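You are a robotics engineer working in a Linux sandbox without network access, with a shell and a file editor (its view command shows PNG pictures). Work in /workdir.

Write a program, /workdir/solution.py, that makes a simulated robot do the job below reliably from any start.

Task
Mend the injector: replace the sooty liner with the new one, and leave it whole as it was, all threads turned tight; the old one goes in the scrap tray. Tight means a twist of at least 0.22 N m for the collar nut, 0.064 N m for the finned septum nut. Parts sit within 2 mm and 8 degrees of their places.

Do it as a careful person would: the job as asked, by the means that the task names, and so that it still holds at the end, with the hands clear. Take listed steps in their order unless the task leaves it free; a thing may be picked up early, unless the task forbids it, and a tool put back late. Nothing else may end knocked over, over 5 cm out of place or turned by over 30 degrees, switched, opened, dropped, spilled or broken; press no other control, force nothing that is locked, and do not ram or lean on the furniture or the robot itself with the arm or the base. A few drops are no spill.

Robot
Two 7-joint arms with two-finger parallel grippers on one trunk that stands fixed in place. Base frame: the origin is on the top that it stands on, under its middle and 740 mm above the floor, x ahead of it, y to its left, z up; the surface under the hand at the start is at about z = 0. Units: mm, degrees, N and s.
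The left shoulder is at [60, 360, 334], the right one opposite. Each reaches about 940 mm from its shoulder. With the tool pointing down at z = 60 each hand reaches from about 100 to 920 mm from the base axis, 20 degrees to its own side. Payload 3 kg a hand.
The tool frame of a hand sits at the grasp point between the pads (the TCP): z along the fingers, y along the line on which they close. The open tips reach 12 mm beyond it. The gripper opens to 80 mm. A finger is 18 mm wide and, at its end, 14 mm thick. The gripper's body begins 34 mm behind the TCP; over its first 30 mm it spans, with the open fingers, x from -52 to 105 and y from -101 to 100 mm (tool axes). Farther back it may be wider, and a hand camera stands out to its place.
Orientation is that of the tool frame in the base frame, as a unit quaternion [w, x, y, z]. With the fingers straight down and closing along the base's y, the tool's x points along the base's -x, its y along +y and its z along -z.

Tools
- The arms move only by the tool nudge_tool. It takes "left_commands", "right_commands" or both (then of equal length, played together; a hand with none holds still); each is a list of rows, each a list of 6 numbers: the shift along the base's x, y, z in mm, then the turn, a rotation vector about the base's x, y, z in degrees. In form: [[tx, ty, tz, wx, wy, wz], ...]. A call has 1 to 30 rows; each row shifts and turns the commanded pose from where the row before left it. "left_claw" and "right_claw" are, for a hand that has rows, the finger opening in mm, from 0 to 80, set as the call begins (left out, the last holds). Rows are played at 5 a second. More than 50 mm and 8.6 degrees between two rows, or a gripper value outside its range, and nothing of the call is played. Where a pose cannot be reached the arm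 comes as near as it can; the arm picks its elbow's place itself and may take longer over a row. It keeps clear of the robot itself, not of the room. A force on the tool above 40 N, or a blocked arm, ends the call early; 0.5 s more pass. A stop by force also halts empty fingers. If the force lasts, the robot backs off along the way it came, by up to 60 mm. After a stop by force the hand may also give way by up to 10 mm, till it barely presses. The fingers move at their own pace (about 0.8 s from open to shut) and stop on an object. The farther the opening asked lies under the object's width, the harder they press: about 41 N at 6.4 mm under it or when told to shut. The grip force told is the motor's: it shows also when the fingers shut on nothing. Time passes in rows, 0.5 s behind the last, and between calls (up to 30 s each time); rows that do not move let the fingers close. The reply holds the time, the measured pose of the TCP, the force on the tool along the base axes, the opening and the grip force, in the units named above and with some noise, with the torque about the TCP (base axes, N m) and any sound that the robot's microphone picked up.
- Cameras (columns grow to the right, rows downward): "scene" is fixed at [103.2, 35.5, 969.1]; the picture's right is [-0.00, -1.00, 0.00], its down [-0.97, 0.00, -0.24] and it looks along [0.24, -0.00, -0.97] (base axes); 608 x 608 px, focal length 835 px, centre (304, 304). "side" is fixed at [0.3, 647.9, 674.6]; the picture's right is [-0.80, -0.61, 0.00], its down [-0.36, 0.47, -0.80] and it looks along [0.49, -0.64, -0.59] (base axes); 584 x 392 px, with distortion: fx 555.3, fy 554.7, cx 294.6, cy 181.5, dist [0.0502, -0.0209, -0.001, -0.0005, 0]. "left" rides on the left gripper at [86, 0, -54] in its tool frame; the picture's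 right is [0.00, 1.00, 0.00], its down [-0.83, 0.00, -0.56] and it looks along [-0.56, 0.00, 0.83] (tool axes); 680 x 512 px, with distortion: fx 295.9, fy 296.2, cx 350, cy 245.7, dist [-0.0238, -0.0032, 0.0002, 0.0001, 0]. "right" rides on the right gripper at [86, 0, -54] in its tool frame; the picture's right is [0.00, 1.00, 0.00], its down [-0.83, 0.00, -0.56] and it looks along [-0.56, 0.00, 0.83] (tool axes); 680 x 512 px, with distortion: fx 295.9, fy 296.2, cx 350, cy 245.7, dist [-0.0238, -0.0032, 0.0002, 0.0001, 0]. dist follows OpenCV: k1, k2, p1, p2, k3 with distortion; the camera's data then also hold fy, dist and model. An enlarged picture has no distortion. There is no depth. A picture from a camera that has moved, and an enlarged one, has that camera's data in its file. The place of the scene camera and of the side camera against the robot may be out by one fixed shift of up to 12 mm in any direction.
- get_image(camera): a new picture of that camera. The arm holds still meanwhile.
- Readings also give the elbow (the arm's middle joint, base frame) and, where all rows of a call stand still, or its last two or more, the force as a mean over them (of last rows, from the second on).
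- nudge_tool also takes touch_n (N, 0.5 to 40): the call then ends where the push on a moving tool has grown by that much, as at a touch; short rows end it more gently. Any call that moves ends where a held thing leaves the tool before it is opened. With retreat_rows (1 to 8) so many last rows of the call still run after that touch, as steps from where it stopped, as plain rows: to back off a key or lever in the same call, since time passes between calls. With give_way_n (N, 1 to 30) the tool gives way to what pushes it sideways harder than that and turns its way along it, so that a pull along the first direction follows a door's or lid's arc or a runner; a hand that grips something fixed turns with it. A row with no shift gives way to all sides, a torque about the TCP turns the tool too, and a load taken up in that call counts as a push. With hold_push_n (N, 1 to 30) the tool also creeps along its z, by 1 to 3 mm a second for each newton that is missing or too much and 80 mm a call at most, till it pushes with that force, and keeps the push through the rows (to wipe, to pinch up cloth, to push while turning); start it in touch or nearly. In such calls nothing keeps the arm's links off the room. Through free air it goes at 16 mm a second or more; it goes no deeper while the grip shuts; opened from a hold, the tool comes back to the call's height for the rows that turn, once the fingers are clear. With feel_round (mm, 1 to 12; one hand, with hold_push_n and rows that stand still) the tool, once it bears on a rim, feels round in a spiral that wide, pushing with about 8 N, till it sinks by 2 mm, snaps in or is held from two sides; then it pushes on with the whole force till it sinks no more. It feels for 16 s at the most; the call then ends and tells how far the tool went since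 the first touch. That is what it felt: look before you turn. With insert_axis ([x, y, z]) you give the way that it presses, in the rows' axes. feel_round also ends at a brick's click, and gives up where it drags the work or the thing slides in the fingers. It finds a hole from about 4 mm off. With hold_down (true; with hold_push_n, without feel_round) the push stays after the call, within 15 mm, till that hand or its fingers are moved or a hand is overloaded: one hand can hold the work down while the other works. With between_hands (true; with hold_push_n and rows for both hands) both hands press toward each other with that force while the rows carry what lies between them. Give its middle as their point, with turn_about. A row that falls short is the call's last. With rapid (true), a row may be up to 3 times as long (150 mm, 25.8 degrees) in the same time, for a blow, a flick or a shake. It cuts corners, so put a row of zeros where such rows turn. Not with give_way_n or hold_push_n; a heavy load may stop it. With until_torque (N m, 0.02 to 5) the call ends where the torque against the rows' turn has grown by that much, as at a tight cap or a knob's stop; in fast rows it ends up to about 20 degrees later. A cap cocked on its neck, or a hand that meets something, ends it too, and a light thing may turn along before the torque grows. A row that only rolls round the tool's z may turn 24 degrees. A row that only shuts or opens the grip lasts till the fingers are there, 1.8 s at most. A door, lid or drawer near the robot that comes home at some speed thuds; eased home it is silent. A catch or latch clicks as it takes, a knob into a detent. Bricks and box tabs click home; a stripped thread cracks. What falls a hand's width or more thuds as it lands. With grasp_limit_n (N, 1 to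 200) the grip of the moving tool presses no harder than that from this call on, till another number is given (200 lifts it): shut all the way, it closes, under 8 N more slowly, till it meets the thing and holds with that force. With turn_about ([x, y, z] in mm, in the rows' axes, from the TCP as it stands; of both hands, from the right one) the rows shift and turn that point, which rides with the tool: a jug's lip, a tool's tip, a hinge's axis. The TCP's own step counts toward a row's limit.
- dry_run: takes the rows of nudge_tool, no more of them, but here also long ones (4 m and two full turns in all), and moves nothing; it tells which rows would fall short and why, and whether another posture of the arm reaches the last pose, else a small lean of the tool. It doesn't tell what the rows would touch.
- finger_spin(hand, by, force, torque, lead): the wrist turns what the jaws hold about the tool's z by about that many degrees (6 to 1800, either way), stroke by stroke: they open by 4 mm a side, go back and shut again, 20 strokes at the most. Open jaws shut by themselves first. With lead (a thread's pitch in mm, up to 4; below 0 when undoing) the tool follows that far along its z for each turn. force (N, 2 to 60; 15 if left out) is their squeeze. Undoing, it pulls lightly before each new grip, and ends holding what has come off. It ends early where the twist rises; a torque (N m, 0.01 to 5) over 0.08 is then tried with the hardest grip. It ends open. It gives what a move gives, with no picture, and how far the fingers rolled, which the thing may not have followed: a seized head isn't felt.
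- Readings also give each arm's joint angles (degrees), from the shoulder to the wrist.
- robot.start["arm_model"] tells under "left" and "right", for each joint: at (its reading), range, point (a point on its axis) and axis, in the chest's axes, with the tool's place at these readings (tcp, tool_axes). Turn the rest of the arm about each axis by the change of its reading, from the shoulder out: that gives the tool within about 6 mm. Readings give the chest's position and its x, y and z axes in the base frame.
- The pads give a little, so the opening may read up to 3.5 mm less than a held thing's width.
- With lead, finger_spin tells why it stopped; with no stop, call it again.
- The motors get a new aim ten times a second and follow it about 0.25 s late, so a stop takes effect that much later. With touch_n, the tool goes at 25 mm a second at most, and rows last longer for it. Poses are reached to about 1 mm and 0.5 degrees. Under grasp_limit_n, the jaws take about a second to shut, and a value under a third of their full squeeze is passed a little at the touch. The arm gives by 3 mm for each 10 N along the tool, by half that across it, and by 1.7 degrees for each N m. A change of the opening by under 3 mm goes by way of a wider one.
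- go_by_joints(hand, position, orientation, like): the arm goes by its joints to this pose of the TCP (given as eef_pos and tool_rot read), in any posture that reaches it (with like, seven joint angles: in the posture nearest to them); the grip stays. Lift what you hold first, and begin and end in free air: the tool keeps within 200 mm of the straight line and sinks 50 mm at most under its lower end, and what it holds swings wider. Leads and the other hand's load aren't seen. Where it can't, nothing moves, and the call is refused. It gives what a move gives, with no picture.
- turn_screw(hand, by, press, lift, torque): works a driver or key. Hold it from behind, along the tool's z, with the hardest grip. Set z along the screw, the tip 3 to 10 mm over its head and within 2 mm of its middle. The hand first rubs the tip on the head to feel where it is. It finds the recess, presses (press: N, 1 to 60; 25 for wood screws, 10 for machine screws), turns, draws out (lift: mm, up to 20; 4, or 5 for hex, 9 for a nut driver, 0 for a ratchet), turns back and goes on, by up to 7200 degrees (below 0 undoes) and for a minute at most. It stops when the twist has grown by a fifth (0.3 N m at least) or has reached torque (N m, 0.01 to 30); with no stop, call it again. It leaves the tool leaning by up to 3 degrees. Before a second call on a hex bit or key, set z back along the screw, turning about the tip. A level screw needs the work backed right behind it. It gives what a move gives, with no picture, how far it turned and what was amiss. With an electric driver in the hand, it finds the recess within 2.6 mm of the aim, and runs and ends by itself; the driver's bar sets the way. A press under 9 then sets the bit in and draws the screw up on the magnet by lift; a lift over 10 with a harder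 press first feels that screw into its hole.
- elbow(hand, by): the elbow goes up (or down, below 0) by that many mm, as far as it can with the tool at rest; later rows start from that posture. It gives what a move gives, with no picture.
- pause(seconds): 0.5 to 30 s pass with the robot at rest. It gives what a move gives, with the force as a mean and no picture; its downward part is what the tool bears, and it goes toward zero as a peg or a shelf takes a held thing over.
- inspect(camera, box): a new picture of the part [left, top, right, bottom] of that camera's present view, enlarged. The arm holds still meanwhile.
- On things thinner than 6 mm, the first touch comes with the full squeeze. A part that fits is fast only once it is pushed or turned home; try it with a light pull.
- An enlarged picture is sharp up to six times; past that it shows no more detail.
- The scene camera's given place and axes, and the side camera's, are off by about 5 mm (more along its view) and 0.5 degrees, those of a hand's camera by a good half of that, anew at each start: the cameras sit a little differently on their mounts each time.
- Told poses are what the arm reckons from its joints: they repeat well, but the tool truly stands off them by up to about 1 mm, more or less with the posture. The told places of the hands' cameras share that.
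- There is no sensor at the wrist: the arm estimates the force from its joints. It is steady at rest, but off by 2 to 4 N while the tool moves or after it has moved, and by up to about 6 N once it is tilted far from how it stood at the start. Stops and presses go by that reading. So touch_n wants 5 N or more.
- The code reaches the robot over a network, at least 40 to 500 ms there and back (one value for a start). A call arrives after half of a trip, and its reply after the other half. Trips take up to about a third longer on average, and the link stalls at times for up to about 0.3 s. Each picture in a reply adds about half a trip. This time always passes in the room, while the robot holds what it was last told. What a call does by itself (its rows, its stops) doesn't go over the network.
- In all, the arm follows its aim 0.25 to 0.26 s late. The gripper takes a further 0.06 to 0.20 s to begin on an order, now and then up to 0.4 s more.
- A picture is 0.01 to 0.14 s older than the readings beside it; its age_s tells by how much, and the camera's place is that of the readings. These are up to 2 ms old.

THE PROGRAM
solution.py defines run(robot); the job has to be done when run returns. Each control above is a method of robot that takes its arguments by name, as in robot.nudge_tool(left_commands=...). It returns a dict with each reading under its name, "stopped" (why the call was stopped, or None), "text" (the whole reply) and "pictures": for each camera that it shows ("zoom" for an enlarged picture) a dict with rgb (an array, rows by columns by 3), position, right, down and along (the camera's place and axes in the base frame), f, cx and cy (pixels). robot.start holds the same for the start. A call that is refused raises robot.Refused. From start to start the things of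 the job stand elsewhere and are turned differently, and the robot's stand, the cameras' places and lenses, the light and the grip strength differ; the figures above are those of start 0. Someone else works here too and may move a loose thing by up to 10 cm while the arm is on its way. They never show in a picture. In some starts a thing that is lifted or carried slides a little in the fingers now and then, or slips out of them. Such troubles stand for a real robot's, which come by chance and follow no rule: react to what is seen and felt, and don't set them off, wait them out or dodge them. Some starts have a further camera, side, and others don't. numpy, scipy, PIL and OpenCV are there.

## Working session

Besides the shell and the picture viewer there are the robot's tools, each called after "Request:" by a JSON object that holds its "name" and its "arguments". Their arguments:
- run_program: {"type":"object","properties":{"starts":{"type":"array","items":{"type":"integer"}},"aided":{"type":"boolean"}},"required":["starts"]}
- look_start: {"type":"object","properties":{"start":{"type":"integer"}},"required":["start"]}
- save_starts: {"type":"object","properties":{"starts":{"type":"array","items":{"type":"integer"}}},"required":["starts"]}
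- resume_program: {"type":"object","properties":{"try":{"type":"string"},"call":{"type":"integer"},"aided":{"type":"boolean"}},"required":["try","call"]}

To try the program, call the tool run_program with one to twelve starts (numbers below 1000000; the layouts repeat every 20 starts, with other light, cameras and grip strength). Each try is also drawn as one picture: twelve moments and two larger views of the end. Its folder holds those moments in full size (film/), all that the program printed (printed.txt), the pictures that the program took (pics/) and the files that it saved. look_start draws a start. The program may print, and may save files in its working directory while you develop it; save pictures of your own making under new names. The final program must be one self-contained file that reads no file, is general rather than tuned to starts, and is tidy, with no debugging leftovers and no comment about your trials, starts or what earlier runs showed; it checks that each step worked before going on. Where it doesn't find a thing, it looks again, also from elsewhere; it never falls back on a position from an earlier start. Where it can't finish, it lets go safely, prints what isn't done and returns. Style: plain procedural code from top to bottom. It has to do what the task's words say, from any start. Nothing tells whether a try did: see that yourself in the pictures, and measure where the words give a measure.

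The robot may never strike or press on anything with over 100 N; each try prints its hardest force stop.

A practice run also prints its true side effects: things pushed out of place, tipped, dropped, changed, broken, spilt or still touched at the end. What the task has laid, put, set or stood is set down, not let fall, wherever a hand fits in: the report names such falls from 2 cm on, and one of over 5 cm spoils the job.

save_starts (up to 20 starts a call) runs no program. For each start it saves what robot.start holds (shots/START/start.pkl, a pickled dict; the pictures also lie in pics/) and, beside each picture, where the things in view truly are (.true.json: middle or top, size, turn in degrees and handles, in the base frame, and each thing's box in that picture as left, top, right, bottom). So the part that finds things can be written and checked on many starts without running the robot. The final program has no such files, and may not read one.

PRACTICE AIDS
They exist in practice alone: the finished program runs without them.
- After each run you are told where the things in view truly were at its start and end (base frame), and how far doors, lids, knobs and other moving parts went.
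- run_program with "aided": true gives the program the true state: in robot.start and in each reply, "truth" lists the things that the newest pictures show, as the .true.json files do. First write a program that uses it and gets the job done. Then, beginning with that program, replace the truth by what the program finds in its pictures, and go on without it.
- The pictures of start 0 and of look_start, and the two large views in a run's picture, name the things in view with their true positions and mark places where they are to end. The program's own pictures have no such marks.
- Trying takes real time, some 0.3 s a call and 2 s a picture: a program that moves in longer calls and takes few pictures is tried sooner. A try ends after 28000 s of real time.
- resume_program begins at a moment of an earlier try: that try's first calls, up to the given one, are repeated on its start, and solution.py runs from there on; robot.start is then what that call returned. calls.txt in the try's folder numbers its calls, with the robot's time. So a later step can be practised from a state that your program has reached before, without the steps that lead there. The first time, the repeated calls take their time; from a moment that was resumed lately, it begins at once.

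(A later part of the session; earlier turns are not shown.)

```bash
cd /workdir && ls dev; ls -d */ | head -50; ls runs 2>/dev/null | tail -30; cat dev/b.sh dev/x6.py dev/r.py dev/lg.sh dev/ov.sh dev/pic.py
```

```text
b.sh
e1.py
e2.py
e3.py
e4.py
e5.py
e6.py
e7.py
e8.py
lg.sh
lib.py
mk.sh
ov.sh
pic.py
r.py
s1.py
s2.py
sheet.py
t1.py
t10.py
t2.py
t3.py
t4.py
t5.py
t6.py
t7.py
t8.py
t9.py
trace.py
ty.py
vz.py
x1.py
x2.py
x3.py
x4.py
x5.py
x6.py
__pycache__/
dev/
pics/
runs/
shots/
src/
src_v1/
src_v2/
src_v3/
start0/
023_start400
024_start400
025_start400
026_start403
027_start407
028_start416
029_start501
029_start503
029_start504
029_start506
029_start507
029_start509
029_start511
029_start512
029_start513
029_start515
029_start516
029_start517
030_start521
030_start522
030_start526
030_start528
030_start529
030_start530
030_start531
030_start533
030_start534
030_start536
030_start537
030_start539
#!/bin/sh
# b.sh [extra files]: traced build;  b.sh final: the plain program
cd /workdir
if [ "$1" = final ]; then cat src/*.py > solution.py; else cat src/*.py "$@" dev/trace.py > solution.py; fi
python3 -m py_compile solution.py && python3 -m pyflakes solution.py 2>/dev/null | head

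import random
def x6():
    random.seed(int(state['reading']['left_eef_pos'][0]*100+position()[1]*10)+_SEED)
    axis=find_nut(); spot=choose_spot('guard'); state['grips']['guard']=(bearing(axis),state['plates']['injector'][1])
    take(axis,104,bearing(axis),50,25); lift(207,50)
    place=spot[0]; u=random.choice([random.uniform(0.4,0.7),random.uniform(0.4,1.4)]); p=position()
    goal=p[:2]+min(u,1)*(place-p[:2])
    if u<1:
        rows=split(np.r_[goal-p[:2],0,0,0,0],35); play(rows[:-1] or [STILL]); play(rows[-1:]+[rows[-1]],claw=reading('opening')+8)
    else:
        move(goal,p[2]-(u-1)*2*(p[2]-100),pointing(spot[1],random.uniform(-8,8))); release(reading('opening')+8)
    call('pause',seconds=2); print('u=%.2f'%u,np.round(goal).tolist())
    if np.linalg.norm(position()[:2]-axis)>30: state['parked']['guard']=(position()[:2],heading())
    release(80)
_SEED=0
def job(): return [('ready',get_ready),('x',x6),('off',take_guard_off),('on',fit_guard)]
_eg=examine_guard; _flip=[1]
def examine_guard(near):
    p=_eg(near)
    if p is not None and _flip and random.random()<0.5:
        _flip.pop(); print('flipped'); p=p+[0,0,0,180]
    return p
_SEED=1
#!/usr/bin/env python3
# r.py RUN CALL STEP [extra.py]: build a traced program that resumes RUN after CALL with its saved state.
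# STEP = python list expression of functions to run, or a step name to go on from
import sys,pickle,base64,os,zlib,glob
run,n,step=sys.argv[1],int(sys.argv[2]),sys.argv[3]
f=f'/workdir/runs/{run}/states.pkl'
b=pickle.load(open(f,'rb'))[n] if os.path.exists(f) else pickle.dumps({'hand':'right'})
src=''.join(open(f).read() for f in sorted(glob.glob('/workdir/src/*.py')))+''.join('\n'+open(f).read() for f in sys.argv[4:])
src+=f'''
import pickle,base64,zlib
_N0={n}
def begin(robot):
    state.clear(); state.update(pickle.loads(zlib.decompress(base64.b64decode({base64.b64encode(zlib.compress(b))!r}))))
    for k in ('bare','white'):
        if k in state: state[k]=np.unpackbits(state[k])[:181*181].reshape(181,181).astype(bool)
    state.update(robot=robot,reading=robot.start); state.setdefault('tilt',0); state.setdefault('stand top',86.5 if 'axis' not in state else 42)
    if 'grips' not in state and 'guard yaw' in state: state['grips']={{'guard':(state['guard yaw']+state['plates']['injector'][1],state['plates']['injector'][1]),'head':state.get('head yaw')}}
    state.setdefault('grips',{{}})
    if 'right_eef_pos' not in robot.start: state['reading']=robot.pause(seconds=0.5)
_job=job
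def job():
    step={step!r}
    if step.startswith('['): return [(str(i),f) for i,f in enumerate(eval(step))]
    J=_job(); return J[[f for _,f in J].index(globals()[step]):]
'''+open('/workdir/dev/trace.py').read()
open('/workdir/solution.py','w').write(src); compile(src,'s','exec'); print('resume',run,n)
#!/bin/sh
# lg.sh run from_pattern [to_pattern]: compact log
sed -n "/$2/,/${3:-ZZZZ}/p" /workdir/runs/$1/log.txt | sed -e 's/ j=\[[^]]*\]//' -e 's/STOP:row \([0-9]*\) (right hand): the force on the tool changed.*/TOUCH row \1/' -e "s/'grasp_limit_n'/g/; s/'touch_n'/t/; s/'claw'/c/; s/, /,/g; s/ r \[/ [/" | cut -c1-${W:-190}
#!/bin/sh
# ov.sh run from: overview (no moves unless odd)
sed -n "/${2:-> take_guard_off}/,\$p" /workdir/runs/$1/log.txt | sed -e 's/ j=\[[^]]*\]//' -e 's/, /,/g' | grep -E '^ *[<>!]|STOP|reach,|heard|short' | grep -v 'as much as was asked' | awk '/ dry /{n++; if(n%10!=1) next} {print}' | cut -c1-${W:-170} | head -${N:-100}
import sys; sys.path.insert(0,'/workdir/dev')
from vz import *
# pic.py cols width run:idx,idx ...
ims=[]
for a in sys.argv[3:]:
    d,ix=a.split(':'); L=logs('/workdir/runs/'+d)
    for i in ix.split(','):
        m=L[int(i)]['pic']['rgb'].copy(); m=cv2.resize(m,(680,512)); cv2.putText(m,d+':'+i,(5,20),0,.7,(255,255,0),2); ims.append(m)
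grid(ims,int(sys.argv[1]),int(sys.argv[2]))
```

```bash
cd /workdir && N=70 dev/ov.sh 030_start526; echo ----; N=70 dev/ov.sh 030_start533; cat dev/trace.py; cat dev/vz.py
```

```text
> take_guard_off
 < find_plate view injector [248.0,71.0] 150 = ([248.0,70.0],53.00)
 < find_opening view nut [248.0,70.0] 131 15 = [248.2,69.27]
 > choose_spot guard
 < choose_spot = ([310.0,-60.0],25.19)
 < guard_shows view [248.2,69.27] = False
 > fetch guard 207
  > find_parked guard
   < find_opening view guard [309.7,-59.9] 74 130 = None
   < find_opening view guard [309.7,-59.9] 88 130 = None
   < find_opening view guard [309.7,-59.9] 74 130 = None
   < find_opening view guard [309.7,-59.9] 88 130 = [323.31,-63.02]
   < find_opening view guard [309.7,-59.9] 74 130 = None
   < find_opening view guard [309.7,-59.9] 88 130 = None
  > recover_guard
   > stand_guard_up [309.7,-59.9]
    < find_opening view upturned guard [309.7,-59.9] 74 90 = None
    < find_opening view upturned guard [309.7,-59.9] 88 90 = None
    < find_opening view guard [309.7,-59.9] 74 90 = None
    < find_opening view guard [309.7,-59.9] 88 90 = None
    < find_plate view guard [309.7,-59.9] 100 = ([256.7,-42.9],163.00)
    > examine_guard [256.7,-42.9]
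     < find_plate view guard [256.7,-42.9] 30 = ([239.7,-41.9],165.00)
     < find_plate view guard [256.7,-42.9] 30 = ([256.7,-42.9],164.00)
     < find_plate view guard [256.7,-42.9] 30 = ([258.7,-46.9],164.00)
    < examine_guard = [255.84,-46.42,25.59,164.78]
    > right_guard [255.84,-46.42,25.59,164.78] False
     > transfer guard (((([233.65,-40.39],29.59,164.78,40)),50,(([332.0,-60.0],65,0,-35),([330.39,-54.0],65,30,-35),([326.0,-49.61],65,60,-35),([320.0,-48.0],65,90,-35)),
      < best_grip (([233.65,-40.39],29.59,164.78,40)) arr 3 50 = None
      < best_grip (([233.65,-40.39],29.59,344.78,-10)) arr 3 50 = None
      < best_grip (([233.65,-40.39],29.59,344.78,-20)) arr 3 50 = None
      < best_grip (([233.65,-40.39],29.59,164.78,30)) arr 3 50 = None
     > transfer guard (((([233.65,-40.39],29.59,164.78,40)),50,(([332.0,-60.0],65,0,-35),([330.39,-54.0],65,30,-35),([326.0,-49.61],65,60,-35),([320.0,-48.0],65,90,-35)),
      < best_grip (([233.65,-40.39],29.59,164.78,40)) arr -10 50 = None
      < best_grip (([233.65,-40.39],29.59,344.78,-10)) arr -10 50 = None
      < best_grip (([233.65,-40.39],29.59,344.78,-20)) arr -10 50 = None
      < best_grip (([233.65,-40.39],29.59,164.78,30)) arr -10 50 = None
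     < best_grip (([332.0,-60.0],65,0,-35),([330.39,-54.0],65,30,-35),([326.0,-49.61],65,60,-35),([320.0,-48.0],65,90,-35)) arr -10 = ([316.0,-110.39],65,300,-35)
     #62 dry right hand would fall short: row 2,3 (row 2: the arm would meet the robot's body; short by 0.0 mm and 4.0 degrees; no clear posture reaches the last 
     < best_grip (([343.0,-60.0],29.00,0.00,40),([339.92,-48.5],29.00,30.00,40),([331.5,-40.08],29.00,60.00,40),([320.0,-37.0],29.00,90.00,40)) arr -5 50 = ([300.08,-128.
     < best_grip (([343.0,-60.0],29.00,0.00,40),([339.92,-48.5],29.00,30.00,40),([331.5,-40.08],29.00,60.00,40),([320.0,-37.0],29.00,90.00,40)) arr -5 50 = None
     < best_grip (([343.0,-60.0],29.00,0.00,40),([339.92,-48.5],29.00,30.00,40),([331.5,-40.08],29.00,60.00,40),([320.0,-37.0],29.00,90.00,40)) arr -5 50 = None
     < best_grip (([332.0,-60.0],65,180,65),([330.39,-54.0],65,210,65),([326.0,-49.61],65,240,65),([320.0,-48.0],65,270,65)) arr -10 = ([320.39,-106.0],65,510,65)
     < best_grip (([343.0,-60.0],29.00,180.00,-10),([339.92,-48.5],29.00,210.00,-10),([331.5,-40.08],29.00,240.00,-10),([320.0,-37.0],29.00,270.00,-10)) arr -5 50 = ([300
     < best_grip (([343.0,-60.0],29.00,180.00,-10),([339.92,-48.5],29.00,210.00,-10),([331.5,-40.08],29.00,240.00,-10),([320.0,-37.0],29.00,270.00,-10)) arr -5 50 = ([160
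     < best_grip (([343.0,-60.0],29.00,180.00,-10),([339.92,-48.5],29.00,210.00,-10),([331.5,-40.08],29.00,240.00,-10),([320.0,-37.0],29.00,270.00,-10)) arr -5 50 = ([300
     < best_grip (([332.0,-60.0],65,180,55),([330.39,-54.0],65,210,55),([326.0,-49.61],65,240,55),([320.0,-48.0],65,270,55)) arr -10 = ([320.39,-106.0],65,510,55)
     < best_grip (([343.0,-60.0],29.00,180.00,-20),([339.92,-48.5],29.00,210.00,-20),([331.5,-40.08],29.00,240.00,-20),([320.0,-37.0],29.00,270.00,-20)) arr -5 50 = ([140
     < best_grip (([343.0,-60.0],29.00,180.00,-20),([339.92,-48.5],29.00,210.00,-20),([331.5,-40.08],29.00,240.00,-20),([320.0,-37.0],29.00,270.00,-20)) arr -5 50 = ([211
     < best_grip (([343.0,-60.0],29.00,180.00,-20),([339.92,-48.5],29.00,210.00,-20),([331.5,-40.08],29.00,240.00,-20),([320.0,-37.0],29.00,270.00,-20)) arr -5 50 = None
     < best_grip (([332.0,-60.0],65,0,-45),([330.39,-54.0],65,30,-45),([326.0,-49.61],65,60,-45),([320.0,-48.0],65,90,-45)) arr -10 = ([316.0,-110.39],65,300,-45)
     < best_grip (([343.0,-60.0],29.00,0.00,30),([339.92,-48.5],29.00,30.00,30),([331.5,-40.08],29.00,60.00,30),([320.0,-37.0],29.00,90.00,30)) arr -5 50 = ([300.08,-128.
     < best_grip (([343.0,-60.0],29.00,0.00,30),([339.92,-48.5],29.00,30.00,30),([331.5,-40.08],29.00,60.00,30),([320.0,-37.0],29.00,90.00,30)) arr -5 50 = None
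     < best_grip (([343.0,-60.0],29.00,0.00,30),([339.92,-48.5],29.00,30.00,30),([331.5,-40.08],29.00,60.00,30),([320.0,-37.0],29.00,90.00,30)) arr -5 50 = None
     > transfer guard (((([255.84,-46.42],29.59,164.78,0)),50,(([320.0,-140.0],29.00,150.00,0),([320.0,-60.0],29.00,210.00,0),([160.0,-10.0],29.00,270.00,0),([320.0,-140.
      < best_grip (([255.84,-46.42],29.59,164.78,0)) arr -10 50 = None
      < best_grip (([255.84,-46.42],29.59,344.78,0)) arr -10 50 = None
      < best_grip (([231.72,-39.86],29.59,164.78,0)) arr -10 50 = None
      < best_grip (([231.72,-39.86],29.59,344.78,0)) arr -10 50 = None
      < best_grip (([279.96,-52.99],29.59,164.78,0)) arr -10 50 = None
      < best_grip (([279.96,-52.99],29.59,344.78,0)) arr -10 50 = None
      < best_grip (([255.84,-46.42],47.59,254.78,0)) arr -10 74 = None
      < best_grip (([255.84,-46.42],47.59,74.78,0)) arr -10 74 = ([255.84,-46.42],47.59,74.78,0)
      < best_grip (([320.0,-140.0],47.00,60.00,0),([320.0,-60.0],47.00,120.00,0),([160.0,-10.0],47.00,180.00,0),([320.0,-140.0],47.00,60.00,0)) arr -10 = None
      < best_grip (([255.84,-46.42],29.59,164.78,25)) arr -10 50 = None
      < best_grip (([255.84,-46.42],29.59,344.78,25)) arr -10 50 = None
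      < best_grip (([231.72,-39.86],29.59,164.78,25)) arr -10 50 = None
      < best_grip (([231.72,-39.86],29.59,344.78,25)) arr -10 50 = None
      < best_grip (([279.96,-52.99],29.59,164.78,25)) arr -10 50 = None
      < best_grip (([279.96,-52.99],29.59,344.78,25)) arr -10 50 = None
----
> take_guard_off
 < find_plate view injector [205.0,-21.0] 150 = ([204.0,-21.0],74.00)
 < find_opening view nut [204.0,-21.0] 131 15 = [204.88,-20.78]
 > choose_spot guard
 < choose_spot = ([310.0,-100.0],96.12)
 < guard_shows view [204.88,-20.78] = False
 > fetch guard 207
  > find_parked guard
   < find_opening view guard [293.6,-86.8] 74 130 = None
   < find_opening view guard [293.6,-86.8] 88 130 = None
   < find_opening view guard [293.6,-86.8] 74 130 = None
   < find_opening view guard [293.6,-86.8] 88 130 = None
   < find_opening view guard [293.6,-86.8] 74 130 = None
   < find_opening view guard [293.6,-86.8] 88 130 = None
  > recover_guard
   > stand_guard_up [293.6,-86.8]
    < find_opening view upturned guard [293.6,-86.8] 74 90 = None
    < find_opening view upturned guard [293.6,-86.8] 88 90 = None
    < find_opening view guard [293.6,-86.8] 74 90 = None
    < find_opening view guard [293.6,-86.8] 88 90 = None
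    < find_plate view guard [293.6,-86.8] 100 = ([303.6,-67.8],164.00)
    > examine_guard [303.6,-67.8]
     < find_plate view guard [303.6,-67.8] 30 = ([293.6,-67.8],164.00)
     < find_plate view guard [303.6,-67.8] 30 = ([303.6,-66.8],165.00)
     < find_plate view guard [303.6,-67.8] 30 = ([302.6,-69.8],165.00)
    < examine_guard = [297.08,-68.21,24.55,344.8]
    > right_guard [297.08,-68.21,24.55,344.8] False
     > transfer guard (((([319.27,-74.24],28.55,344.80,40)),50,(([322.0,-100.0],65,0,-35),([320.39,-94.0],65,30,-35),([316.0,-89.61],65,60,-35),([310.0,-88.0],65,90,-35))
      < best_grip (([319.27,-74.24],28.55,344.80,40)) arr 3 50 = None
      < best_grip (([319.27,-74.24],28.55,524.80,-10)) arr 3 50 = None
      < best_grip (([319.27,-74.24],28.55,524.80,-20)) arr 3 50 = None
      < best_grip (([319.27,-74.24],28.55,344.80,30)) arr 3 50 = None
     > transfer guard (((([319.27,-74.24],28.55,344.80,40)),50,(([322.0,-100.0],65,0,-35),([320.39,-94.0],65,30,-35),([316.0,-89.61],65,60,-35),([310.0,-88.0],65,90,-35))
      < best_grip (([319.27,-74.24],28.55,344.80,40)) arr -10 50 = None
      < best_grip (([319.27,-74.24],28.55,524.80,-10)) arr -10 50 = None
      < best_grip (([319.27,-74.24],28.55,524.80,-20)) arr -10 50 = None
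      < best_grip (([319.27,-74.24],28.55,344.80,30)) arr -10 50 = None
     < best_grip (([322.0,-100.0],65,0,-35),([320.39,-94.0],65,30,-35),([316.0,-89.61],65,60,-35),([310.0,-88.0],65,90,-35)) arr -10 = ([350.39,-136.0],65,330,-35)
     #62 dry right hand would fall short: row 2,3 (row 2: the arm is stretched; short by 1.0 mm and 8.0 degrees; no clear posture reaches the last pose from here;
     < best_grip (([333.0,-100.0],29.00,0.00,40),([329.92,-88.5],29.00,30.00,40),([321.5,-80.08],29.00,60.00,40),([310.0,-77.0],29.00,90.00,40)) arr -5 50 = None
     < best_grip (([333.0,-100.0],29.00,0.00,40),([329.92,-88.5],29.00,30.00,40),([321.5,-80.08],29.00,60.00,40),([310.0,-77.0],29.00,90.00,40)) arr -5 50 = None
     < best_grip (([333.0,-100.0],29.00,0.00,40),([329.92,-88.5],29.00,30.00,40),([321.5,-80.08],29.00,60.00,40),([310.0,-77.0],29.00,90.00,40)) arr -5 50 = None
     < best_grip (([322.0,-100.0],65,180,65),([320.39,-94.0],65,210,65),([316.0,-89.61],65,240,65),([310.0,-88.0],65,270,65)) arr -10 = None
     #72 dry right hand would fall short: row 2,3 (row 2: the arm is stretched; short by 2.0 mm and 24.0 degrees; no clear posture reaches the last pose from here
     < best_grip (([322.0,-100.0],65,180,55),([320.39,-94.0],65,210,55),([316.0,-89.61],65,240,55),([310.0,-88.0],65,270,55)) arr -10 = ([360.39,-176.0],65,510,55)
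     < best_grip (([333.0,-100.0],29.00,180.00,-20),([329.92,-88.5],29.00,210.00,-20),([321.5,-80.08],29.00,240.00,-20),([310.0,-77.0],29.00,270.00,-20)) arr -5 50 = ([37
     < best_grip (([333.0,-100.0],29.00,180.00,-20),([329.92,-88.5],29.00,210.00,-20),([290.08,-88.5],29.00,330.00,-20),([287.0,-100.0],29.00,360.00,-20)) arr -5 50 = ([3
     < best_grip (([333.0,-100.0],29.00,180.00,-20),([329.92,-88.5],29.00,210.00,-20),([290.08,-111.5],29.00,390.00,-20),([298.5,-119.92],29.00,420.00,-20)) arr -5 50 = N
     < best_grip (([322.0,-100.0],65,0,-45),([320.39,-94.0],65,30,-45),([316.0,-89.61],65,60,-45),([310.0,-88.0],65,90,-45)) arr -10 = ([350.39,-136.0],65,330,-45)
     < best_grip (([333.0,-100.0],29.00,0.00,30),([329.92,-88.5],29.00,30.00,30),([321.5,-80.08],29.00,60.00,30),([310.0,-77.0],29.00,90.00,30)) arr -5 50 = ([320.08,-118
     < best_grip (([333.0,-100.0],29.00,0.00,30),([329.92,-88.5],29.00,30.00,30),([321.5,-80.08],29.00,60.00,30),([310.0,-77.0],29.00,90.00,30)) arr -5 50 = ([351.5,249.9
     < best_grip (([333.0,-100.0],29.00,0.00,30),([290.08,-111.5],29.00,210.00,30),([298.5,-119.92],29.00,240.00,30),([310.0,-123.0],29.00,270.00,30)) arr -5 50 = None
     > transfer guard (((([297.08,-68.21],28.55,344.80,0)),50,(([370.0,260.0],29.00,90.00,0),([350.0,-170.0],29.00,150.00,0),([340.0,-130.0],29.00,150.00,0),([340.0,230.0
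      < best_grip (([297.08,-68.21],28.55,344.80,0)) arr -10 50 = None
      < best_grip (([297.08,-68.21],28.55,524.80,0)) arr -10 50 = None
      < best_grip (([321.2,-74.76],28.55,344.80,0)) arr -10 50 = None
      < best_grip (([321.2,-74.76],28.55,524.80,0)) arr -10 50 = None
      < best_grip (([272.95,-61.65],28.55,344.80,0)) arr -10 50 = None
      < best_grip (([272.95,-61.65],28.55,524.80,0)) arr -10 50 = None
      < best_grip (([297.08,-68.21],46.55,434.80,0)) arr -10 74 = None
      < best_grip (([297.08,-68.21],46.55,254.80,0)) arr -10 74 = None
      < best_grip (([297.08,-68.21],28.55,344.80,25)) arr -10 50 = None
      < best_grip (([297.08,-68.21],28.55,524.80,25)) arr -10 50 = None
      < best_grip (([321.2,-74.76],28.55,344.80,25)) arr -10 50 = None
      < best_grip (([321.2,-74.76],28.55,524.80,25)) arr -10 50 = ([321.2,-74.76],28.55,524.80,25)
      < best_grip (([370.0,285.0],29.00,270.00,25),([328.35,-157.5],29.00,330.00,25),([318.35,-117.5],29.00,330.00,25),([352.5,251.65],29.00,240.00,25)) arr -10 = ([370.0
      > take [321.2,-74.76] 28.55 524.80 50 25
      < take = True
      > set_down [370.0,285.0] 29.00 270.00 50 50
      < set_down = True


# ================= development trace (not part of the program)
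import pickle as _pk, time as _tm, traceback as _tb
_f=open('log.txt','w'); _P=[]; _S={}; _N=[globals().get('_N0',0)]; _D=[0]
def _w(*a): _f.write(' '*_D[0]+' '.join(map(str,a))+'\n'); _f.flush()
def _s(x):
    if isinstance(x,dict): return 'view' if 'tint' in x else '{..}'
    if isinstance(x,np.ndarray): return str(np.round(x,2).tolist()) if x.size<7 else 'arr'
    if isinstance(x,(tuple,list)): return '('+','.join(_s(y) for y in x[:4])+')'
    if isinstance(x,(float,np.floating)): return '%.2f'%x
    if isinstance(x,Rotation): return 'R'
    return str(x)
_call=call
def call(control,**kw):
    _S[_N[0]]=_pk.dumps({k:(np.packbits(v) if k in('bare','white') else v) for k,v in state.items() if k not in('robot','reading')})
    r=_call(control,**kw); _N[0]+=1; h=state['hand']
    if control=='inspect':
        p=r['pictures']['zoom']; q={k:v for k,v in p.items() if k!='rgb'}; q['png']=cv2.imencode('.png',p['rgb'][:,:,::-1])[1]
        _P.append(dict(n=_N[0],camera=kw['camera'],pic=q,reading={k:v for k,v in state['reading'].items() if k.startswith(h)},truth=r.get('truth'),hand=h,mats=dict(state['mats']),err=dict(state['mount errors'])))
        _w('#%d pic%d %s %s'%(_N[0],len(_P)-1,kw['camera'],kw['box']))
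    elif control=='dry_run': _w('#%d dry'%_N[0],r['text'][:150])
    else:
        ex=[l for l in r['text'].split('\n') if not l.startswith(('t:','left_','right_','chest','head pan')) and 'joints allow' not in l and 'stops so far' not in l and l!=r['stopped']]
        rows=np.array(kw.get(h+'_commands',[[0]*6]))
        o={k.replace(h+'_',''):(round(v,1) if isinstance(v,float) else v) for k,v in kw.items() if 'commands' not in k}
        _w('#%d t=%s %s %s%s -> p=%s y=%.1f j=%s F=%s Tz=%s o=%s g=%s %s %s'%(_N[0],r.get('t'),h[0],np.round(rows.sum(0)[[0,1,2,5]],1).tolist(),o or '',reading('eef_pos'),heading(),np.round(reading('joint angles')).astype(int).tolist(),reading('wrist_force'),reading('ft_torque')[2],reading('opening'),reading('gripper_force'),('STOP:'+r['stopped'][11:90]) if r['stopped'] else '',ex or ''))
    return r
def _wrap(name):
    fn=globals()[name]
    def g(*a,**k):
        big=name not in _SMALL
        if big: _w('>',name,*[_s(x) for x in a]); _D[0]+=1
        try: r=fn(*a,**k)
        except Exception as e:
            if big: _D[0]-=1
            _w('!',name,repr(e)); raise
        if big: _D[0]-=1
        if r is not None or not big: _w('<',name,*([] if big else [_s(x) for x in a]),'=',_s(r))
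        if name=='calibrate': _w('CAL',_s(state['mount errors'][state['hand']]))
        return r
    globals()[name]=g
_SMALL='best_grip find_plate find_opening find_band find_patch guard_shows hanging_tip find_rod '.split()
for _n in _SMALL+'get_ready calibrate survey take_guard_off take_head_off scrap_old_liner fit_new_liner fit_head tighten_collar tighten_septum_nut fit_guard take park fetch enter feel_nut stroke lay_in_tray in_tray liner_in_hand fetch_new_liner put_liner_in put_head_on put_guard_on let_go choose_spot choose_approach seat_keys spun_tight recover_guard stand_guard_up right_guard examine_guard set_down find_parked transfer move_into_the_open'.split()+globals().get('_MORE',[]):
    if _n in globals(): _wrap(_n)
_run=run
def run(robot):
    try: _run(robot)
    except Exception: _w(_tb.format_exc()); print(_tb.format_exc()[-600:])
    finally: _pk.dump(_P,open('log.pkl','wb')); _pk.dump(_S,open('states.pkl','wb'))
import pickle,json,glob,numpy as np,cv2
def shots(s):
    st=pickle.load(open(f'/workdir/shots/{s}/start.pkl','rb')); T={}
    for g in sorted(glob.glob(f'/workdir/shots/{s}/**/*.true.json',recursive=True)):
        A=json.load(open(g)); A=A['things'] if isinstance(A,dict) else A
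        for a in A:
            if a['name'] not in T or 'centre' in a: T[a['name']]=a
    return st,T
def xy(T,n): t=T[n]; return np.array(t.get('centre',t.get('top')),float)[:2]
def logs(d):
    L=pickle.load(open(d+'/log.pkl','rb'))
    for e in L: e['pic']['rgb']=cv2.imdecode(e['pic']['png'],1)[:,:,::-1].copy()
    return L
def grid(ims,cols,w=None,out='/workdir/pics/a.png'):
    w=w or ims[0].shape[1]; h=int(w*ims[0].shape[0]/ims[0].shape[1]); o=[]
    for m in ims:
        m=np.clip(m,0,255).astype(np.uint8)
        if m.ndim==2: m=np.dstack([m]*3)
        o.append(cv2.resize(m,(w,h),interpolation=cv2.INTER_AREA))
    while len(o)%cols: o.append(o[0]*0)
    cv2.imwrite(out,np.vstack([np.hstack(o[i:i+cols]) for i in range(0,len(o),cols)])[:,:,::-1])
def load_src(g):
    exec(''.join(open(f).read() for f in sorted(glob.glob('/workdir/src/*.py'))),g)
def view_of(g,e):
    """rebuild the view that look() gave for a log entry"""
    st=g['state']; st['hand']=e['hand']; st['reading']=e['reading']
    v=g['make_view'](e['pic']); cam=e['camera']
    v['tint']-=e['mats'][cam] if cam in e['mats'] else g['mat_tint'](v)
    if cam in e['err']:
        sh,tu=e['err'][cam]; A=g['attitude']()
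        v['position']+=A.apply(sh); v['axes']=g['Rotation'].from_rotvec(A.apply(tu),degrees=True).apply(v['axes'])
    return v
```

```bash
cd /workdir && grep -n -B3 -A6 -E "> take \[" runs/030_start526/log.txt | sed -e 's/, /,/g' | cut -c1-330 | sed -n 1,110p
```

```text
43-> choose_spot guard
44- #26 dry every row is in reach
45-< choose_spot = ([310.0,-60.0],25.19)
46:> take [248.1,69.26] 104 66.34 50 25
47- #27 t=28.9 r [-15.5,-33.3,0.0,0.4]{'claw': 70} -> p=[249.5,68.9,190.7] y=66.4 j=[32,0,35,143,0,38,0] F=[0.9,-1.0,1.4] Tz=0.0 o=69.9 g=0.1  
48- #28 t=32.9 r [-1.4,0.4,-80.7,-0.1]{'touch_n': 6} -> p=[246.9,69.2,110.6] y=66.4 j=[34,13,30,143,-15,26,10] F=[0.6,-1.4,1.0] Tz=0.15 o=69.9 g=0.0  
49- #29 t=33.8 r [1.2,0.1,-4.6,-0.1]{'touch_n': 6} -> p=[248.2,69.0,106.0] y=66.4 j=[34,14,30,143,-16,26,11] F=[0.1,-1.6,-0.1] Tz=0.12 o=69.9 g=0.0  
50- #30 t=34.7 r [-0.1,0.3,-2.0,-0.1]{'touch_n': 6} -> p=[248.2,68.9,103.9] y=66.4 j=[34,14,30,143,-16,26,11] F=[0.2,-1.9,-0.5] Tz=0.1 o=69.9 g=0.0  
51- #31 t=36.9 r [0.0,0.0,0.0,0.0]{'grasp_limit_n': 25,'claw': 0} -> p=[247.4,69.3,103.6] y=66.4 j=[35,14,29,143,-17,25,12] F=[-0.2,-1.4,1.0] Tz=0.1 o=50.8 g=21.1  
52-< take = True
--
254-      #105 dry every row is in reach
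255-      < best_grip (([320.0,-140.0],47.00,60.00,25),([200.0,-40.0],47.00,210.00,25),([320.0,-60.0],47.00,120.00,25),([160.0,-10.0],47.00,180.00,25)) arr -30 = ([200.0,-40.0],47.00,210.00,25)
256-      #106 t=83.0 r [-53.8,12.6,0.4,15.7] -> p=[255.3,-47.0,214.7] y=74.6 j=[40,-21,20,159,10,42,-24] F=[1.1,-1.9,1.1] Tz=0.13 o=79.8 g=0.1  
257:      > take [255.84,-46.42] 47.59 74.78 74 25
258-       #107 t=84.5 r [0.5,0.6,0.0,0.1]{'claw': 80} -> p=[256.7,-46.1,215.0] y=74.5 j=[36,-7,24,142,-3,68,-13] F=[1.2,-2.3,0.2] Tz=-0.02 o=79.8 g=0.0  
259-       #108 t=91.2 r [-0.8,-0.3,-146.7,0.3]{'touch_n': 6} -> p=[256.0,-46.6,67.8] y=74.4 j=[36,16,22,144,-17,47,-1] F=[0.6,-0.8,1.6] Tz=0.1 o=79.8 g=0.0  
260-       #109 t=92.4 r [-0.1,-0.0,-14.7,0.0]{'touch_n': 6} -> p=[256.3,-46.1,53.2] y=74.4 j=[37,18,21,143,-18,46,0] F=[1.8,-2.2,0.1] Tz=-0.03 o=79.8 g=0.1  
261-       #110 t=93.3 r [-0.5,-0.3,-3.6,0.4]{'touch_n': 6} -> p=[255.2,-46.3,49.8] y=74.9 j=[37,19,21,143,-19,45,1] F=[1.7,-2.0,0.1] Tz=0.02 o=79.8 g=0.1  
262-       #111 t=94.2 r [0.6,-0.1,-2.2,-0.2]{'touch_n': 6} -> p=[256.2,-46.0,47.6] y=74.9 j=[37,19,21,143,-20,45,1] F=[0.1,-2.4,1.5] Tz=0.14 o=79.8 g=0.1  
263-       #112 t=96.0 r [0.0,0.0,0.0,0.0]{'grasp_limit_n': 25,'claw': 0} -> p=[256.2,-47.1,47.6] y=74.9 j=[37,19,21,143,-20,45,1] F=[0.1,-2.5,1.4] Tz=0.06 o=73.7 g=20.9  
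--
309-      #134 dry every row is in reach
310-      < best_grip (([332.0,-60.0],65,180,65),([330.39,-54.0],65,210,65),([326.0,-49.61],65,240,65),([320.0,-48.0],65,270,65)) arr -10 = ([340.39,-106.0],65,510,65)
311-      #135 t=133.1 r [11.4,-20.9,-0.5,52.9] -> p=[211.1,-61.8,214.9] y=120.1 j=[64,-27,-2,166,-1,42,-56] F=[-0.3,-1.2,-0.4] Tz=-0.06 o=80.0 g=0.1  
312:      > take [210.91,-61.23] 29.66 480.36 50 25
313-       #136 t=134.4 r [-0.2,0.6,0.0,0.3]{'claw': 70} -> p=[210.9,-61.6,215.0] y=120.2 j=[68,-30,-9,169,7,36,-65] F=[0.8,-1.0,-0.6] Tz=0.0 o=71.0 g=0.0  
314-       #137 t=141.6 r [0.0,0.3,-149.5,0.2]{'touch_n': 6} -> p=[210.6,-61.3,64.5] y=120.6 j=[88,7,-16,162,69,10,-115] F=[0.6,-1.2,0.8] Tz=0.13 o=71.0 g=0.1  
315-       #138 t=143.8 r [0.0,0.1,-29.9,0.0]{'touch_n': 6} -> p=[210.4,-61.3,35.2] y=120.5 j=[89,15,-14,157,86,11,-130] F=[1.0,-0.7,3.5] Tz=0.05 o=70.2 g=0.1 STOP:row 6 (right hand): the force on the tool changed by as much as was asked; the  
316-       #139 t=144.7 r [0.0,0.0,0.0,0.0]{'claw': 70} -> p=[210.4,-61.3,35.3] y=120.5 j=[89,15,-14,157,86,11,-130] F=[0.8,-0.6,3.4] Tz=0.04 o=70.2 g=0.1  
317-      < take = False
318-      #140 t=147.0 r [0.0,0.0,179.7,0.0] -> p=[210.7,-61.9,215.5] y=120.5 j=[70,-30,-11,169,5,36,-64] F=[-1.2,-0.4,-1.0] Tz=-0.05 o=70.2 g=0.0  
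--
352-      #153 dry every row is in reach
353-      < best_grip (([332.0,-60.0],65,180,65),([330.39,-54.0],65,210,65),([326.0,-49.61],65,240,65),([320.0,-48.0],65,270,65)) arr -10 = ([340.39,-106.0],65,510,65)
354-      #154 t=162.7 r [-0.5,0.3,-1.0,52.6] -> p=[210.0,-61.3,215.2] y=120.0 j=[67,-27,-4,165,-3,42,-54] F=[0.1,-1.1,0.8] Tz=0.08 o=80.0 g=0.0  
355:      > take [210.29,-60.76] 29.16 480.40 50 25
356-       #155 t=163.8 r [0.3,0.5,0.0,0.4]{'claw': 70} -> p=[210.2,-60.8,214.5] y=120.3 j=[71,-30,-12,169,5,36,-64] F=[0.6,-1.1,1.7] Tz=-0.07 o=71.0 g=0.0  
357-       #156 t=170.4 r [0.1,0.0,-149.5,0.1]{'touch_n': 6} -> p=[210.0,-60.5,64.8] y=120.3 j=[94,8,-21,162,70,11,-116] F=[0.6,-0.3,0.6] Tz=0.16 o=70.2 g=0.0  
358-       #157 t=172.3 r [0.0,0.0,-29.9,0.0]{'touch_n': 6} -> p=[210.8,-61.0,35.2] y=120.2 j=[94,16,-20,157,86,12,-130] F=[0.8,-0.7,0.9] Tz=0.01 o=70.2 g=0.0  
359-       #158 t=173.4 r [-0.5,0.2,-4.0,0.2]{'touch_n': 6} -> p=[210.0,-61.2,34.9] y=120.4 j=[94,16,-20,157,86,12,-130] F=[0.8,-1.3,1.3] Tz=0.13 o=70.2 g=0.4 STOP:row 1 (right hand): the force on the tool changed by as much as was asked; the  
360-       #159 t=174.3 r [0.0,0.0,0.0,0.0]{'claw': 70} -> p=[210.0,-61.1,35.1] y=120.4 j=[94,16,-19,157,86,12,-130] F=[0.9,-1.7,0.9] Tz=0.13 o=70.2 g=0.2  
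361-      < take = False
--
396-      #173 dry every row is in reach
397-      < best_grip (([332.0,-60.0],65,180,65),([330.39,-54.0],65,210,65),([326.0,-49.61],65,240,65),([320.0,-48.0],65,270,65)) arr -10 = ([340.39,-106.0],65,510,65)
398-      #174 t=192.5 r [-1.2,0.0,0.2,52.0] -> p=[208.2,-60.0,214.4] y=120.1 j=[69,-27,-6,165,-4,42,-54] F=[0.9,-1.5,0.1] Tz=0.06 o=80.0 g=0.0  
399:      > take [209.08,-60.68] 28.96 480.23 50 25
400-       #175 t=193.5 r [0.9,-0.7,0.0,0.1]{'claw': 70} -> p=[209.6,-61.6,214.6] y=120.0 j=[72,-31,-13,169,3,35,-62] F=[0.2,-2.1,-0.1] Tz=0.06 o=71.0 g=0.0  
401-       #176 t=200.2 r [-0.4,0.8,-149.7,0.2]{'touch_n': 6} -> p=[209.4,-61.4,65.0] y=120.0 j=[96,8,-23,162,71,11,-116] F=[-0.1,-0.8,1.3] Tz=0.06 o=70.2 g=0.1  
402-       #177 t=202.1 r [-0.1,0.2,-29.9,0.0]{'touch_n': 6} -> p=[209.4,-61.3,35.1] y=120.0 j=[97,16,-22,157,87,13,-130] F=[-0.1,-1.7,2.1] Tz=0.04 o=70.2 g=0.0  
403-       #178 t=203.1 r [-0.3,0.6,-4.1,0.2]{'touch_n': 6} -> p=[209.2,-61.5,34.6] y=120.0 j=[97,16,-22,157,86,13,-130] F=[-0.9,-0.8,5.1] Tz=0.0 o=70.2 g=0.8 STOP:row 1 (right hand): the force on the tool changed by as much as was asked; the  
404-       #179 t=204.0 r [0.0,0.0,0.0,0.0]{'claw': 70} -> p=[209.8,-61.7,35.0] y=120.0 j=[97,16,-22,157,87,13,-130] F=[-1.6,-0.5,3.5] Tz=0.0 o=70.2 g=0.5  
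405-      < take = False
--
440-      #193 dry every row is in reach
441-      < best_grip (([332.0,-60.0],65,180,65),([330.39,-54.0],65,210,65),([326.0,-49.61],65,240,65),([320.0,-48.0],65,270,65)) arr -10 = ([340.39,-106.0],65,510,65)
442-      #194 t=222.0 r [-0.2,0.8,-0.3,52.2] -> p=[210.1,-60.3,215.1] y=119.8 j=[69,-27,-7,165,-5,42,-53] F=[0.0,-1.0,0.1] Tz=0.06 o=80.0 g=0.2  
443:      > take [209.06,-60.49] 28.80 480.16 50 25
444-       #195 t=223.1 r [-1.0,-0.2,0.0,0.3]{'claw': 70} -> p=[208.2,-60.9,215.5] y=120.2 j=[73,-31,-14,169,3,36,-62] F=[-0.6,-1.1,0.0] Tz=0.01 o=70.8 g=0.0  
445-       #196 t=229.8 r [0.7,0.3,-146.5,0.1]{'touch_n': 6} -> p=[208.1,-61.2,67.6] y=120.1 j=[104,7,-30,163,70,12,-116] F=[0.6,-1.0,1.5] Tz=-0.1 o=70.2 g=0.0  
446-       #197 t=232.1 r [0.2,0.1,-34.2,0.0]{'touch_n': 6} -> p=[208.1,-60.8,35.4] y=120.1 j=[100,16,-25,157,88,14,-131] F=[0.2,-0.4,2.3] Tz=0.15 o=70.2 g=0.1 STOP:row 7 (right hand): the force on the tool changed by as much as was asked; the  
447-       #198 t=233.0 r [0.0,0.0,0.0,0.0]{'claw': 70} -> p=[208.1,-60.9,35.5] y=120.1 j=[100,16,-25,157,88,14,-131] F=[-0.1,-0.7,1.5] Tz=0.17 o=70.2 g=0.1  
448-      < take = False
449-      #199 t=235.5 r [0.0,0.0,179.5,0.0] -> p=[208.9,-61.0,214.7] y=120.0 j=[76,-31,-18,169,0,36,-60] F=[0.6,-1.1,0.0] Tz=-0.02 o=70.2 g=0.0  
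--
637-      #261 dry every row is in reach
638-      < best_grip (([320.0,-140.0],47.00,60.00,-15),([200.0,-40.0],47.00,210.00,-15),([320.0,-60.0],47.00,120.00,-15),([160.0,-10.0],47.00,180.00,-15)) arr -30 = ([320.0,-140.0],47.00,60.00,-15)
639-      #262 t=261.4 r [-11.2,20.7,-0.1,-37.5] -> p=[197.4,-40.2,215.1] y=29.8 j=[59,-25,9,163,6,41,33] F=[0.6,-1.9,1.2] Tz=-0.09 o=80.0 g=0.1  
640:      > take [197.51,-40.27] 47.09 30.19 74 25
641-       #263 t=262.5 r [0.1,-0.1,0.0,0.4]{'claw': 80} -> p=[197.7,-40.4,215.0] y=30.3 j=[55,-30,17,171,-2,27,42] F=[0.1,-1.3,-0.5] Tz=0.18 o=80.0 g=0.0  
642-       #264 t=270.6 r [-0.2,0.1,-147.2,-0.1]{'touch_n': 6} -> p=[197.5,-40.3,67.5] y=30.4 j=[-25,-33,119,158,96,14,-26] F=[0.4,-1.9,1.5] Tz=0.11 o=80.0 g=0.0  
643-       #265 t=271.9 r [-0.0,0.0,-14.7,-0.0]{'touch_n': 6} -> p=[198.1,-40.6,52.8] y=30.4 j=[-30,-34,124,156,102,14,-31] F=[1.2,-1.3,0.5] Tz=0.21 o=80.0 g=0.1  
644-       #266 t=272.8 r [-0.6,0.3,-3.7,-0.2]{'touch_n': 6} -> p=[197.2,-39.7,49.9] y=30.4 j=[-31,-35,125,156,103,14,-32] F=[0.8,-1.8,0.6] Tz=0.21 o=80.0 g=0.0  
645-       #267 t=273.7 r [0.3,-0.6,-2.8,-0.2]{'touch_n': 6} -> p=[197.6,-40.8,46.5] y=29.8 j=[-31,-35,125,156,103,15,-32] F=[-0.1,-1.2,1.5] Tz=0.16 o=80.0 g=0.1  
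646-       #268 t=275.7 r [0.0,0.0,0.0,0.0]{'grasp_limit_n': 25,'claw': 0} -> p=[197.7,-40.9,46.7] y=29.8 j=[-31,-35,125,156,103,15,-32] F=[-0.2,-1.4,1.3] Tz=0.2 o=73.7 g=20.5  
--
849-      #341 dry every row is in reach
850-      < best_grip (([320.0,-140.0],47.00,240.00,-15),([200.0,-40.0],47.00,390.00,-15),([320.0,-60.0],47.00,300.00,-15),([160.0,-10.0],47.00,360.00,-15)) arr -30 = ([200.0,-40.0],47.00,390.00,-15)
851-      #342 t=317.5 r [0.9,0.2,0.9,19.1] -> p=[320.4,-140.4,215.1] y=59.9 j=[1,-33,44,163,31,47,-42] F=[0.1,-1.2,0.9] Tz=0.19 o=80.0 g=0.0  
852:      > take [320.84,-140.27] 47.00 419.94 74 25
853-       #343 t=318.6 r [0.4,0.1,0.0,0.1]{'claw': 80} -> p=[320.9,-140.2,215.0] y=59.9 j=[12,-36,36,171,48,33,-54] F=[1.0,-1.2,0.3] Tz=0.35 o=80.0 g=0.0  
854-       #344 t=325.2 r [-0.1,-0.1,-147.3,0.0]{'touch_n': 6} -> p=[321.2,-139.8,68.5] y=59.8 j=[27,12,24,154,118,-2,-128] F=[0.3,-1.2,0.2] Tz=0.02 o=80.0 g=0.1  
855-       #345 t=326.5 r [-0.0,-0.0,-14.7,0.0]{'touch_n': 6} -> p=[321.2,-140.1,53.5] y=59.8 j=[36,15,14,151,127,-1,-138] F=[0.9,-1.7,0.8] Tz=0.14 o=80.0 g=0.1  
856-       #346 t=327.4 r [-0.4,-0.2,-4.5,0.1]{'touch_n': 6} -> p=[321.1,-140.0,49.6] y=59.8 j=[37,15,12,150,129,0,-140] F=[-0.1,-1.5,1.4] Tz=0.13 o=80.0 g=0.1  
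857-       #347 t=328.2 r [-0.3,-0.3,-2.6,0.1]{'touch_n': 6} -> p=[320.5,-140.0,47.2] y=59.9 j=[40,16,9,150,132,0,-143] F=[0.1,-2.3,1.1] Tz=0.14 o=80.0 g=0.1  
858-       #348 t=330.0 r [0.0,0.0,0.0,0.0]{'grasp_limit_n': 25,'claw': 0} -> p=[320.5,-140.1,46.7] y=59.9 j=[40,16,9,150,132,0,-143] F=[0.6,-2.3,0.8] Tz=0.1 o=73.7 g=19.7  
--
904-      #370 dry every row is in reach
905-      < best_grip (([332.0,-60.0],65,180,65),([330.39,-54.0],65,210,65),([326.0,-49.61],65,240,65),([320.0,-48.0],65,270,65)) arr -10 = ([340.39,-106.0],65,510,65)
906-      #371 t=361.9 r [11.9,-20.1,-0.3,52.9] -> p=[211.8,-60.6,215.3] y=120.3 j=[28,-33,40,164,29,47,-78] F=[-0.9,-0.7,-0.2] Tz=0.12 o=79.5 g=0.1  
907:      > take [211.6,-60.21] 28.27 480.66 50 25
908-       #372 t=363.3 r [-0.2,0.4,0.0,0.4]{'claw': 70} -> p=[211.0,-60.6,214.7] y=120.3 j=[33,-33,32,167,39,44,-88] F=[0.2,-1.9,-0.6] Tz=0.1 o=70.5 g=0.2  
909-       #373 t=370.0 r [0.5,0.3,-146.3,0.3]{'touch_n': 6} -> p=[211.4,-60.5,68.0] y=121.0 j=[34,7,36,165,51,5,-103] F=[0.2,-0.3,1.4] Tz=0.13 o=70.5 g=0.2  
910-       #374 t=372.4 r [0.1,0.1,-34.1,0.1]{'touch_n': 6} -> p=[211.6,-60.0,35.6] y=120.9 j=[30,18,39,162,54,-4,-109] F=[-0.6,-0.9,2.0] Tz=0.07 o=70.5 g=0.0 STOP:row 7 (right hand): the force on the tool changed by as much as was asked; the  
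911-       #375 t=373.2 r [0.0,0.0,0.0,0.0]{'claw': 70} -> p=[211.6,-60.1,35.6] y=120.9 j=[29,18,39,162,54,-4,-109] F=[-0.5,-0.9,1.9] Tz=0.06 o=70.5 g=0.2  
912-      < take = False
913-      #376 t=375.6 r [0.0,0.0,179.4,0.0] -> p=[211.2,-61.0,214.1] y=121.0 j=[34,-32,31,167,38,43,-88] F=[0.7,-1.8,-0.2] Tz=-0.04 o=70.5 g=0.1  
```

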